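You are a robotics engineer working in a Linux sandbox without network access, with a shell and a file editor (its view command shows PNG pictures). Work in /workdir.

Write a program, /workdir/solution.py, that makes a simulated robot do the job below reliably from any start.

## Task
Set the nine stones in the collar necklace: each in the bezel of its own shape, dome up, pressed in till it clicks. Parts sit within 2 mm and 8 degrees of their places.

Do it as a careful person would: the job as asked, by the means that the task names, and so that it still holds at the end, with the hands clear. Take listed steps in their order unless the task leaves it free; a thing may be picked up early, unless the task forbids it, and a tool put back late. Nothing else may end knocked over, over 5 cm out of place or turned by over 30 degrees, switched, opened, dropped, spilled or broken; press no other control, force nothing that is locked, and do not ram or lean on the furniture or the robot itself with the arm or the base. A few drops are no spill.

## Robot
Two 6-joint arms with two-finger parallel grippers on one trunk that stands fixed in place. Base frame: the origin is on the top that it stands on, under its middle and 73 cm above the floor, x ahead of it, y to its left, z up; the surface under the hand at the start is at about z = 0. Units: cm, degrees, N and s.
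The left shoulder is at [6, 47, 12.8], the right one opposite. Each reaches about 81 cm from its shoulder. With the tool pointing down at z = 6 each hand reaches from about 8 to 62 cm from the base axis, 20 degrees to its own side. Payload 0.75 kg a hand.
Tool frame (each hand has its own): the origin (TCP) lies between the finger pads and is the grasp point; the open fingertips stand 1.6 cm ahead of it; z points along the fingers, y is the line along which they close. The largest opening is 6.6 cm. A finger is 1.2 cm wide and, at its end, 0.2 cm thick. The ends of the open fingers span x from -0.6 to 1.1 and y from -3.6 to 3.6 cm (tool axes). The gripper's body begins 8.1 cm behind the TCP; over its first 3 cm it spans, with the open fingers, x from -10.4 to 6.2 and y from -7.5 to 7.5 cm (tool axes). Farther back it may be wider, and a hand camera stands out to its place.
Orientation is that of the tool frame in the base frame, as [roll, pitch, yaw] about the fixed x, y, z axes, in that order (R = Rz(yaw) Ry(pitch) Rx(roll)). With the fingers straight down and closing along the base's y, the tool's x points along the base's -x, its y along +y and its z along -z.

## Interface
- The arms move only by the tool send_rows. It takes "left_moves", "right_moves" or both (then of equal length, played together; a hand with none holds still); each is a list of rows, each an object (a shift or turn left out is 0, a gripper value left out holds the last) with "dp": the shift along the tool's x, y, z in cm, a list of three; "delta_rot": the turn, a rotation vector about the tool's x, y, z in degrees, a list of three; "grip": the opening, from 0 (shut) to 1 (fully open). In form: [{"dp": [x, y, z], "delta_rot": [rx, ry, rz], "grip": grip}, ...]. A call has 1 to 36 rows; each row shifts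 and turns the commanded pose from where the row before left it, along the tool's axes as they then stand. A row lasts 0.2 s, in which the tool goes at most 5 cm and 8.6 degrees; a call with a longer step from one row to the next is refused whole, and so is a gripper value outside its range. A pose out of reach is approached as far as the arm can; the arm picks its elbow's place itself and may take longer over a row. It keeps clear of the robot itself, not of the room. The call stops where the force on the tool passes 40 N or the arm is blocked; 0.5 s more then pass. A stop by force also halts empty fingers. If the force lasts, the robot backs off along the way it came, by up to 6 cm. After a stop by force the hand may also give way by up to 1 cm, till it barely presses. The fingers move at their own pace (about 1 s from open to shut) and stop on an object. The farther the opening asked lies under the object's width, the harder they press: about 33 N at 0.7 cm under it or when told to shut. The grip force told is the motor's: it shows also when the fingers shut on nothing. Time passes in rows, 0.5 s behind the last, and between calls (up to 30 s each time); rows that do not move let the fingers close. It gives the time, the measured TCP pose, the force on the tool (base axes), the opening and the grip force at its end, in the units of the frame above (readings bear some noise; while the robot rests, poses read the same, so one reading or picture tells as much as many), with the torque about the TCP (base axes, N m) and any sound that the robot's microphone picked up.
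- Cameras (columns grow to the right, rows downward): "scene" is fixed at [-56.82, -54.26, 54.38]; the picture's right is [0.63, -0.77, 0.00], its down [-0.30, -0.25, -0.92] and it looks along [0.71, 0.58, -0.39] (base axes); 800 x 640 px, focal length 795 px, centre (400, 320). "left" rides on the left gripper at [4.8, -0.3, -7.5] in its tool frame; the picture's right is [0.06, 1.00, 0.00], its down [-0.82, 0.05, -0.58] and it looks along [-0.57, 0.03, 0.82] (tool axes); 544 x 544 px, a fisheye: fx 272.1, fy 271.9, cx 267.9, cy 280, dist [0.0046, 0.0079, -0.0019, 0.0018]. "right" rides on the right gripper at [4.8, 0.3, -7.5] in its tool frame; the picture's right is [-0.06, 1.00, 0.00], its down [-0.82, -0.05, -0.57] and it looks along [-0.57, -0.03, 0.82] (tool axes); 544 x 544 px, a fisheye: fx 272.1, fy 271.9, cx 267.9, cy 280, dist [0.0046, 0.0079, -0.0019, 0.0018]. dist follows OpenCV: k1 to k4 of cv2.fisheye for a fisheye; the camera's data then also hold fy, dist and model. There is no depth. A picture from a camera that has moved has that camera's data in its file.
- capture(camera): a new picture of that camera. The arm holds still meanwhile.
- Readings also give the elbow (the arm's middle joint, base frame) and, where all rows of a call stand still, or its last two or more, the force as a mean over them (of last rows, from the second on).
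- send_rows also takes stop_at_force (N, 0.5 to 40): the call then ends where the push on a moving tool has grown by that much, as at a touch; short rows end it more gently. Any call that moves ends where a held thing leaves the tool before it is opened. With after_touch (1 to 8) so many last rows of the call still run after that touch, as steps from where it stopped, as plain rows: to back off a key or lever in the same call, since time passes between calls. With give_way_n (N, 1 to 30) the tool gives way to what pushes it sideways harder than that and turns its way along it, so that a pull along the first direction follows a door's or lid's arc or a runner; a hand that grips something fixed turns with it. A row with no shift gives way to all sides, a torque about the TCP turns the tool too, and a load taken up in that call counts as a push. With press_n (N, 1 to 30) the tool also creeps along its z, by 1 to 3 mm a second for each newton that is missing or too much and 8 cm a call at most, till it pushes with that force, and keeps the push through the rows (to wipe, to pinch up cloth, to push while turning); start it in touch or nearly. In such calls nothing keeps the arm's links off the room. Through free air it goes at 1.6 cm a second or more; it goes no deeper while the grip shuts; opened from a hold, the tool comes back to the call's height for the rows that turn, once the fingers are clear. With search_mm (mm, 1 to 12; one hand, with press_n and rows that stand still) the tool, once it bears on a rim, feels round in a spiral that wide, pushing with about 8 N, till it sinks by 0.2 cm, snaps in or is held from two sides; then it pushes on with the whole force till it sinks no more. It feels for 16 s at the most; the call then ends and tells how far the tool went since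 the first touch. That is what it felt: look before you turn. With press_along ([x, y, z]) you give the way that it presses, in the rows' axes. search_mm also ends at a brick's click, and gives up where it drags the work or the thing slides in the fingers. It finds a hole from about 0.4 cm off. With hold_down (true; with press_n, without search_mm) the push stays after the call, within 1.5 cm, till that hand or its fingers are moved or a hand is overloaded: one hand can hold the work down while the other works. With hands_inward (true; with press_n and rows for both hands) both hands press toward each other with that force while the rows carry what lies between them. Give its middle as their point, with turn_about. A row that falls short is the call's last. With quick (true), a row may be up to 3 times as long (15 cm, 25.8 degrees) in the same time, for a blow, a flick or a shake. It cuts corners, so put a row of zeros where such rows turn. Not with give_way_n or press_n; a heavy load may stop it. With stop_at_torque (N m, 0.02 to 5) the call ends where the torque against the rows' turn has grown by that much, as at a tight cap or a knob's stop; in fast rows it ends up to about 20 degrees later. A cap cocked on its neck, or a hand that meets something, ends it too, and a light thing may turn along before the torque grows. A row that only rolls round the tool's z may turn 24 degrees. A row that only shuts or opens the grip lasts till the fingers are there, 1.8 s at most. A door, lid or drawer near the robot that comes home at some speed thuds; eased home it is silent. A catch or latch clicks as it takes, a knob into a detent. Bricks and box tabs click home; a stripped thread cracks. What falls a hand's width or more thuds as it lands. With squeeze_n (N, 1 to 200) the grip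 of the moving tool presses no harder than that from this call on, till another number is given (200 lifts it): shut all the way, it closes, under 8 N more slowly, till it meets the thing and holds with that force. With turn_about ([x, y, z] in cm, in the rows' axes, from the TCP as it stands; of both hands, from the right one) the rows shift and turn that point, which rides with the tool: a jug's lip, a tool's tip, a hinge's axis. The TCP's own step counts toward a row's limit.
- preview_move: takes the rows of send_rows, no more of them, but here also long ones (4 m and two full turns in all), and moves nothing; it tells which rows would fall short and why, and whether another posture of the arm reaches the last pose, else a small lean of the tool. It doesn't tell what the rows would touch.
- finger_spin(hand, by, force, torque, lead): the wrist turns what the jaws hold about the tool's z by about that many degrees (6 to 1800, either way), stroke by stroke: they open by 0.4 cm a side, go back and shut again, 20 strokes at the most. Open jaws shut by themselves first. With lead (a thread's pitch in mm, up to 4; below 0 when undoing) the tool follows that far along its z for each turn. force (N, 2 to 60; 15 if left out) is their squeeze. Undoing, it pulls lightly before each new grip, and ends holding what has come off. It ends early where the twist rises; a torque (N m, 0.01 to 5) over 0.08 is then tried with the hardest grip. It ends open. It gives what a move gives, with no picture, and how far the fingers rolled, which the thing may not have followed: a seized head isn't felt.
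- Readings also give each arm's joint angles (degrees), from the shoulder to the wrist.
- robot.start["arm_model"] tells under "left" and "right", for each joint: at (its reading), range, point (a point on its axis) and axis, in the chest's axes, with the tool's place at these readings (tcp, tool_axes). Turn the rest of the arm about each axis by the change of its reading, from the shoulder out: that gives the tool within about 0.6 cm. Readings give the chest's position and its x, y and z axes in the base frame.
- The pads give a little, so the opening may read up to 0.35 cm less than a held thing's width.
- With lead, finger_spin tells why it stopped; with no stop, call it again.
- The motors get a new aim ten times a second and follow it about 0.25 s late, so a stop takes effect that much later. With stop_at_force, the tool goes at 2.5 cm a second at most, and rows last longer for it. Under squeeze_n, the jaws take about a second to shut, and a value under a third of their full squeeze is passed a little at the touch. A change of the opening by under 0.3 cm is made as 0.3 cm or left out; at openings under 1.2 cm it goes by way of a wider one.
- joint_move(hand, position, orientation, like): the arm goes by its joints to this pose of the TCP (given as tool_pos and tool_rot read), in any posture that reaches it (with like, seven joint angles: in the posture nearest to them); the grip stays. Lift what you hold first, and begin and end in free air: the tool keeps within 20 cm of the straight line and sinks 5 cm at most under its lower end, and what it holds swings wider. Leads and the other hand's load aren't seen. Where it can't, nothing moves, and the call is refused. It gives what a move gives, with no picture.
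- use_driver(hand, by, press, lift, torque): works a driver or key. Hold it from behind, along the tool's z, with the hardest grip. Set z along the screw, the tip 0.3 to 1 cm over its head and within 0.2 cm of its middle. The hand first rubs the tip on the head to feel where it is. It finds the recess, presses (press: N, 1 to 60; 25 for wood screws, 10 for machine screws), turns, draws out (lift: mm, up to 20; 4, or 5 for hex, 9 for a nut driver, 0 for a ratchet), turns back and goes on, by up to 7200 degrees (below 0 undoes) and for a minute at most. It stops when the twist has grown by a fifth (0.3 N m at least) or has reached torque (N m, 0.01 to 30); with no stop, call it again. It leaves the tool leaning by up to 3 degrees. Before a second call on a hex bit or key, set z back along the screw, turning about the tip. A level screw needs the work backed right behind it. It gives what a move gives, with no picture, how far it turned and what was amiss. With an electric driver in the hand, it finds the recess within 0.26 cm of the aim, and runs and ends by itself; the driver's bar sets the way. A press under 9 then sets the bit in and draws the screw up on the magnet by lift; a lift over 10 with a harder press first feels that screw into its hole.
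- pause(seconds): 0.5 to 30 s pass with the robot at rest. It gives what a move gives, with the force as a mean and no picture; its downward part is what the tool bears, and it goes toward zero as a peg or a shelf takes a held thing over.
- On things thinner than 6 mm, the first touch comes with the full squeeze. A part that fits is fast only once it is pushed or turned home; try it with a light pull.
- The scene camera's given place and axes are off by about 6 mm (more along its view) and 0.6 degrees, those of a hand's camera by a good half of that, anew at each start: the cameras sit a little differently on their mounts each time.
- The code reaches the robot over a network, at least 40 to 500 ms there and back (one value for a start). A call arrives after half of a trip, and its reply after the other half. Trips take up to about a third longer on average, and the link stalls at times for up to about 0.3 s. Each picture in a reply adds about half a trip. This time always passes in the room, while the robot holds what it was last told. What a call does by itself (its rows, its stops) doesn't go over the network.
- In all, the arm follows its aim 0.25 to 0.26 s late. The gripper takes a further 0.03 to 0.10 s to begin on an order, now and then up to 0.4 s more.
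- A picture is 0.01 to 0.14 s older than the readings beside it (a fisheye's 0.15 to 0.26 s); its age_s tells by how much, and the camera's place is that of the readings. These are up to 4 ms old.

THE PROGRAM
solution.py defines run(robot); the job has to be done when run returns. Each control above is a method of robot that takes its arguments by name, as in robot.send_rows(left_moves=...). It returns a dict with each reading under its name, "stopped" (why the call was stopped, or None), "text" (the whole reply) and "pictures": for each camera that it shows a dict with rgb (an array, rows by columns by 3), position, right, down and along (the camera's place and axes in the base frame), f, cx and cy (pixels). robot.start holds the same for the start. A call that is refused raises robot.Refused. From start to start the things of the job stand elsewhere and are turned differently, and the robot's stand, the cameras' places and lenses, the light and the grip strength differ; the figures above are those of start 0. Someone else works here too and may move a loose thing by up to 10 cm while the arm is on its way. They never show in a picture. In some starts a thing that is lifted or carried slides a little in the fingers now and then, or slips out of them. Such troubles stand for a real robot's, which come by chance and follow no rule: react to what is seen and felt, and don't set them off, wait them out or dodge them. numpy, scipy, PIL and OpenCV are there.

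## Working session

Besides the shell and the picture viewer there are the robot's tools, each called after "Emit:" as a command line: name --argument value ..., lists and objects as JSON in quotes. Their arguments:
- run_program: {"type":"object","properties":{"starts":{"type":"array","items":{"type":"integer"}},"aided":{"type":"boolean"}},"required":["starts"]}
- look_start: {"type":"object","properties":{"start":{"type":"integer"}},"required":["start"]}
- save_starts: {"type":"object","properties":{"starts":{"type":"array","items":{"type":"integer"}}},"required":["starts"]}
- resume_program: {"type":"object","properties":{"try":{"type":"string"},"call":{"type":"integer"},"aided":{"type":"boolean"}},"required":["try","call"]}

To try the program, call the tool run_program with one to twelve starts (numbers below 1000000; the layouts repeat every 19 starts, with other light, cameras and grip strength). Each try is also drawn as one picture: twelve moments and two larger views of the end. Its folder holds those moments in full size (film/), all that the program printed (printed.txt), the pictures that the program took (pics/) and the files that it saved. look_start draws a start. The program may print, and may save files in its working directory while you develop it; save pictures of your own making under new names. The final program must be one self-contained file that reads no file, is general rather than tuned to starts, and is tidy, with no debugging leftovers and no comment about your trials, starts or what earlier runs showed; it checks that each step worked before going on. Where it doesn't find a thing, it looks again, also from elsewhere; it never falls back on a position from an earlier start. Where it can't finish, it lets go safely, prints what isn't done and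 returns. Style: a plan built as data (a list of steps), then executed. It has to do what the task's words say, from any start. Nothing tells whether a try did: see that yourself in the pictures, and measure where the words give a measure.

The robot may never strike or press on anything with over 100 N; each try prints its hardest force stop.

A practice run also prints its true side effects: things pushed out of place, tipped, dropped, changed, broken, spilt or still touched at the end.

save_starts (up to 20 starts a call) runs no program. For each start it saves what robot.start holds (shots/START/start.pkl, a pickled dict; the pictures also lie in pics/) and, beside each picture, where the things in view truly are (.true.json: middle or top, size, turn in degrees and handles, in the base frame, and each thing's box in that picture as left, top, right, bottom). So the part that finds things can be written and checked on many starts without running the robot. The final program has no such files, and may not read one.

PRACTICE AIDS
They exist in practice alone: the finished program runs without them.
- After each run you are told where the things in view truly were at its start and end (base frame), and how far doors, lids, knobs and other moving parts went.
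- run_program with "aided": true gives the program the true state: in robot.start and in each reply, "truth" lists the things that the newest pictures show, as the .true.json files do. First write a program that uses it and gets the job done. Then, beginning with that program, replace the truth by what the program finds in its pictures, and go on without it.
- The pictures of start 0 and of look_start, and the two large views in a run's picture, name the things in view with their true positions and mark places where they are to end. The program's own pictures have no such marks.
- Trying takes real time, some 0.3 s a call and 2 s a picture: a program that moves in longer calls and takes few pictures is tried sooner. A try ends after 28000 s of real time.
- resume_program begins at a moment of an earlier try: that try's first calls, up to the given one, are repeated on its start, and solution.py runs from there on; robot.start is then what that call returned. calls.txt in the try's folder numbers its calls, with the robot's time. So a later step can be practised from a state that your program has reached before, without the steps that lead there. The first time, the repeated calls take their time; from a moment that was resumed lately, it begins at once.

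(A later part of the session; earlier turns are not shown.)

```bash
cd /workdir; cut -c1-260 runs/014_start8/printed.txt | head -160
```

```text
clock: 1.6
left_tool_pos: [22.39, 22.14, 12.98]
left_tool_rot: [178.8, -0.7, 179.8]
left_wrist_force: [3.6, -5.2, 0.2]
left_ft_torque: [0.05, 0.05, -0.11]
left_width: 6.59
left_gripper_force: 0.0
left_joint angles: [56.6, -7.3, 0.0, 117.5, 0.0, 71.2, 56.3]
left_elbow: [7.2, 45.19, 43.31]
right_tool_pos: [33.39, -11.17, 25.93]
right_tool_rot: [-179.3, -0.7, -179.5]
right_wrist_force: [3.5, 5.2, 3.2]
right_ft_torque: [-0.09, 0.02, -0.04]
right_width: 6.59
right_gripper_force: 0.2
right_joint angles: [52.5, 21.1, 0.0, 54.9, 0.2, 105.1, 52.1]
right_elbow: [15.91, -34.01, 38.59]
chest position: [0.0, -0.0, 12.8]
chest axes: [[1.0, 0.0, 0.0], [0.0, 1.0, 0.0], [0.0, 0.0, 1.0]]
{'stopped': None, 'text': "left hand would fall short: row 1 (row 1: the arm would meet the robot's body; short by 1.0 cm and 10.0 degrees; no clear posture reaches the last pose from here)", 'left hand would fall short': "row 1 (row 1: the arm would meet the 
{'stopped': None, 'text': 'every row is in reach', 'every row is in reach': '', 'truth': [{'name': 'teardrop stone', 'centre': [22.5, -12.0, 1.6], 'size': [2.6, 3.3, 1.4], 'yaw': -55.0, 'tilt': 0, 'foot_top_z': [0.9, 2.3]}, {'name': 'oval stone', 'centre': [20
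{'stopped': None, 'text': "left hand would fall short: row 1 (row 1: the arm would meet the robot's body; short by 2.9 cm and 0.0 degrees; no clear posture reaches the last pose from here)", 'left hand would fall short': "row 1 (row 1: the arm would meet the r
(13.4, 34.1, 1.3)
    0 left hand would fall short: row 1 (row 1: the arm would meet the robot's body; short by 2.9 cm and 28.0 degrees; no clear posture reaches the last pose from here)
    30 left hand would fall short: row 1 (row 1: the arm would meet the robot's body; short by 2.7 cm and 23.0 degrees; no clear posture reaches the last pose from here)
    60 left hand would fall short: row 1 (row 1: the arm would meet the robot's body; short by 1.6 cm and 10.0 degrees; no clear posture reaches the last pose from here; it does with the tool turned by [15.0, 26.0, 0.0] degrees about the
    90 every row is in reach
    120 every row is in reach
    150 left hand would fall short: row 1 (row 1: the arm would meet the robot's body; short by 1.7 cm and 3.0 degrees; no clear posture reaches the last pose from here; it does with the tool turned by [8.0, 13.0, 0.0] degrees about the b
    180 left hand would fall short: row 1 (row 1: the arm would meet the robot's body; short by 2.9 cm and 0.0 degrees; no clear posture reaches the last pose from here)
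    210 left hand would fall short: row 1 (row 1: the arm would meet the robot's body; short by 2.7 cm and 4.0 degrees; no clear posture reaches the last pose from here)
    240 left hand would fall short: row 1 (row 1: the arm would meet the robot's body; short by 3.0 cm and 10.0 degrees; no clear posture reaches the last pose from here; it does with the tool turned by [29.0, 8.0, 0.0] degrees about the 
    270 left hand would fall short: row 1 (row 1: the arm would meet the robot's body; short by 0.6 cm and 3.0 degrees; no clear posture reaches the last pose from here; it does with the tool turned by [0.0, 15.0, 0.0] degrees about the b
    300 left hand would fall short: row 1 (row 1: joint 6 at its end (1 is at the shoulder); short by 0.5 cm and 3.0 degrees; no clear posture reaches the last pose from here; it does with the tool turned by [-8.0, 13.0, 0.0] degrees abou
    330 left hand would fall short: row 1 (row 1: joint 6 at its end (1 is at the shoulder); short by 4.1 cm and 33.0 degrees; no clear posture reaches the last pose from here; it does with the tool turned by [26.0, -15.0, 0.0] degrees ab
(13.4, 34.1, 5.8)
    0 left hand would fall short: row 1 (row 1: the arm would meet the robot's body; short by 0.9 cm and 10.0 degrees; no clear posture reaches the last pose from here)
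    30 left hand would fall short: row 1 (row 1: the arm would meet the robot's body; short by 0.9 cm and 9.0 degrees; no clear posture reaches the last pose from here)
    60 every row is in reach
    90 every row is in reach
    120 every row is in reach
    150 every row is in reach
    180 left hand would fall short: row 1 (row 1: the arm would meet the robot's body; short by 0.8 cm and 0.0 degrees; no clear posture reaches the last pose from here)
    210 left hand would fall short: row 1 (row 1: the arm would meet the robot's body; short by 0.9 cm and 2.0 degrees; no clear posture reaches the last pose from here)
    240 left hand would fall short: row 1 (row 1: the arm would meet the robot's body; short by 0.4 cm and 1.0 degrees; no clear posture reaches the last pose from here; it does with the tool turned by [7.0, 13.0, 0.0] degrees about the b
    270 every row is in reach
    300 left hand would fall short: row 1 (row 1: joint 6 at its end (1 is at the shoulder); short by 0.4 cm and 3.0 degrees; no clear posture reaches the last pose from here; it does with the tool turned by [8.0, -13.0, 0.0] degrees abou
    330 left hand would fall short: row 1 (row 1: joint 6 at its end (1 is at the shoulder); short by 3.7 cm and 33.0 degrees; another posture of the arm reaches the last pose)
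(15, 33, 1.3)
    0 left hand would fall short: row 1 (row 1: the arm would meet the robot's body; short by 1.2 cm and 13.0 degrees; no clear posture reaches the last pose from here; it does with the tool turned by [15.0, 0.0, 0.0] degrees about the 
    30 left hand would fall short: row 1 (row 1: the arm would meet the robot's body; short by 1.4 cm and 12.0 degrees; no clear posture reaches the last pose from here; it does with the tool turned by [13.0, 7.0, 0.0] degrees about the 
    60 left hand would fall short: row 1 (row 1: the arm would meet the robot's body; short by 0.7 cm and 5.0 degrees; no clear posture reaches the last pose from here; it does with the tool turned by [8.0, 13.0, 0.0] degrees about the b
    90 every row is in reach
    120 every row is in reach
    150 every row is in reach
    180 left hand would fall short: row 1 (row 1: the arm would meet the robot's body; short by 1.3 cm and 0.0 degrees; no clear posture reaches the last pose from here; it does with the tool turned by [11.0, 11.0, 0.0] degrees about the 
    210 left hand would fall short: row 1 (row 1: the arm would meet the robot's body; short by 0.6 cm and 1.0 degrees; no clear posture reaches the last pose from here; it does with the tool turned by [4.0, 14.0, 0.0] degrees about the b
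    240 left hand would fall short: row 1 (row 1: the arm would meet the robot's body; short by 1.4 cm and 5.0 degrees; no clear posture reaches the last pose from here; it does with the tool turned by [7.0, 13.0, 0.0] degrees about the b
    270 every row is in reach
    300 every row is in reach
    330 left hand would fall short: row 1 (row 1: joint 6 at its end (1 is at the shoulder); short by 3.5 cm and 31.0 degrees; another posture of the arm reaches the last pose)
(16, 32, 1.3)
    0 every row is in reach
    30 every row is in reach
    60 every row is in reach
    90 every row is in reach
    120 every row is in reach
    150 every row is in reach
    180 every row is in reach
    210 every row is in reach
    240 every row is in reach
    270 every row is in reach
    300 every row is in reach
    330 left hand would fall short: row 1 (row 1: joint 6 at its end (1 is at the shoulder); short by 3.3 cm and 30.0 degrees; another posture of the arm reaches the last pose)
(6, 30, 0.4)
    0 every row is in reach
    30 left hand would fall short: row 1 (row 1: the arm would meet the robot's body; short by 1.1 cm and 8.0 degrees; no clear posture reaches the last pose from here; it does with the tool turned by [13.0, 7.0, 0.0] degrees about the b
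    60 every row is in reach
    90 every row is in reach
    120 every row is in reach
    150 every row is in reach
    180 every row is in reach
    210 left hand would fall short: row 1 (row 1: the arm would meet the robot's body; short by 0.8 cm and 1.0 degrees; no clear posture reaches the last pose from here; it does with the tool turned by [4.0, 14.0, 0.0] degrees about the b
    240 every row is in reach
    270 left hand would fall short: row 1 (row 1: joint 6 at its end (1 is at the shoulder); short by 0.6 cm and 2.0 degrees; no clear posture reaches the last pose from here; it does with the tool turned by [0.0, -15.0, 0.0] degrees abou
    300 left hand would fall short: row 1 (row 1: joint 6 at its end (1 is at the shoulder); short by 4.4 cm and 24.0 degrees; another posture of the arm reaches the last pose)
    330 left hand would fall short: row 1 (row 1: joint 6 at its end (1 is at the shoulder); short by 7.2 cm and 49.0 degrees; no clear posture reaches the last pose from here; it does with the tool turned by [13.0, -7.0, 0.0] degrees abo
(16.7, 0, 3.1)
    0 every row is in reach
    30 every row is in reach
    60 every row is in reach
    90 every row is in reach
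    120 every row is in reach
    150 every row is in reach
    180 every row is in reach
    210 every row is in reach
    240 every row is in reach
    270 every row is in reach
    300 left hand would fall short: row 1 (row 1: joint 6 at its end (1 is at the shoulder); short by 3.9 cm and 19.0 degrees; another posture of the arm reaches the last pose)
    330 left hand would fall short: row 1 (row 1: joint 6 at its end (1 is at the shoulder); short by 7.7 cm and 48.0 degrees; another posture of the arm reaches the last pose)
(14, 0, 2.7)
    0 every row is in reach
    30 every row is in reach
    60 every row is in reach
    90 every row is in reach
    120 every row is in reach
    150 every row is in reach
    180 every row is in reach
    210 every row is in reach
    240 every row is in reach
    270 every row is in reach
    300 left hand would fall short: row 1 (row 1: joint 6 at its end (1 is at the shoulder); short by 4.5 cm and 22.0 degrees; another posture of the arm reaches the last pose)
    330 left hand would fall short: row 1 (row 1: joint 6 at its end (1 is at the shoulder); short by 8.3 cm and 50.0 degrees; another posture of the arm reaches the last pose)
(12, 0, 1.3)
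    0 every row is in reach
    30 every row is in reach
    60 every row is in reach
    90 every row is in reach
    120 every row is in reach
    150 every row is in reach
    180 every row is in reach
    210 every row is in reach
    240 every row is in reach
    270 every row is in reach
    300 left hand would fall short: row 1 (row 1: joint 6 at its end (1 is at the shoulder); short by 5.1 cm and 23.0 degrees; another posture of the arm reaches the last pose)
    330 left hand would fall short: row 1 (row 1: joint 6 at its end (1 is at the shoulder); short by 9.0 cm and 51.0 degrees; another posture of the arm reaches the last pose)
(9, 5, 0.4)
    0 left hand would fall short: row 1 (row 1: the arm would meet the robot's body; short by 2.1 cm and 16.0 degrees; another posture of the arm reaches the last pose)
    30 left hand would fall short: row 1 (row 1: the arm would meet the robot's body; short by 2.1 cm and 13.0 degrees; no clear posture reaches the last pose from here; it does with the tool turned by [-14.0, 4.0, 0.0] degrees about the
    60 every row is in reach
    90 left hand would fall short: row 1 (row 1: the arm would meet the robot's body; short by 0.8 cm and 3.0 degrees; no clear posture reaches the last pose from here; it does with the tool turned by [0.0, 15.0, 0.0] degrees about the b
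    120 left hand would fall short: row 1 (row 1: the arm would meet the robot's body; short by 0.6 cm and 1.0 degrees; no clear posture reaches the last pose from here; it does with the tool turned by [-7.0, 13.0, 0.0] degrees about the 
    150 left hand would fall short: row 1 (row 1: the arm would meet the robot's body; short by 0.3 cm and 0.0 degrees; no clear posture reaches the last pose from here; it does with the tool turned by [-13.0, 8.0, 0.0] degrees about the 
    180 every row is in reach
    210 every row is in reach
    240 every row is in reach
    270 every row is in reach
    300 left hand would fall short: row 1 (row 1: joint 6 at its end (1 is at the shoulder); short by 5.2 cm and 25.0 degrees; no clear posture reaches the last pose from here; it does with the tool turned by [-14.0, 4.0, 0.0] degrees abo
    330 left hand would fall short: row 1 (row 1: joint 6 at its end (1 is at the shoulder); short by 8.6 cm and 52.0 degrees; no clear posture reaches the last pose from here; it does with the tool turned by [-13.0, 7.0, 0.0] degrees abo
(6, 15, 0.4)
    0 every row is in reach
    30 every row is in reach
    60 every row is in reach
    90 every row is in reach
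    120 every row is in reach
    150 every row is in reach
    180 every row is in reach
    210 every row is in reach
    240 every row is in reach
    270 left hand would fall short: row 1 (row 1: joint 6 at its end (1 is at the shoulder); short by 0.7 cm and 3.0 degrees; no clear posture reaches the last pose from here; it does with the tool turned by [0.0, -15.0, 0.0] degrees abou
    300 left hand would fall short: row 1 (row 1: joint 6 at its end (1 is at the shoulder); short by 4.9 cm and 28.0 degrees; another posture of the arm reaches the last pose)
    330 left hand would fall short: row 1 (row 1: joint 6 at its end (1 is at the shoulder); short by 7.6 cm and 53.0 degrees; another posture of the arm reaches the last pose)
```

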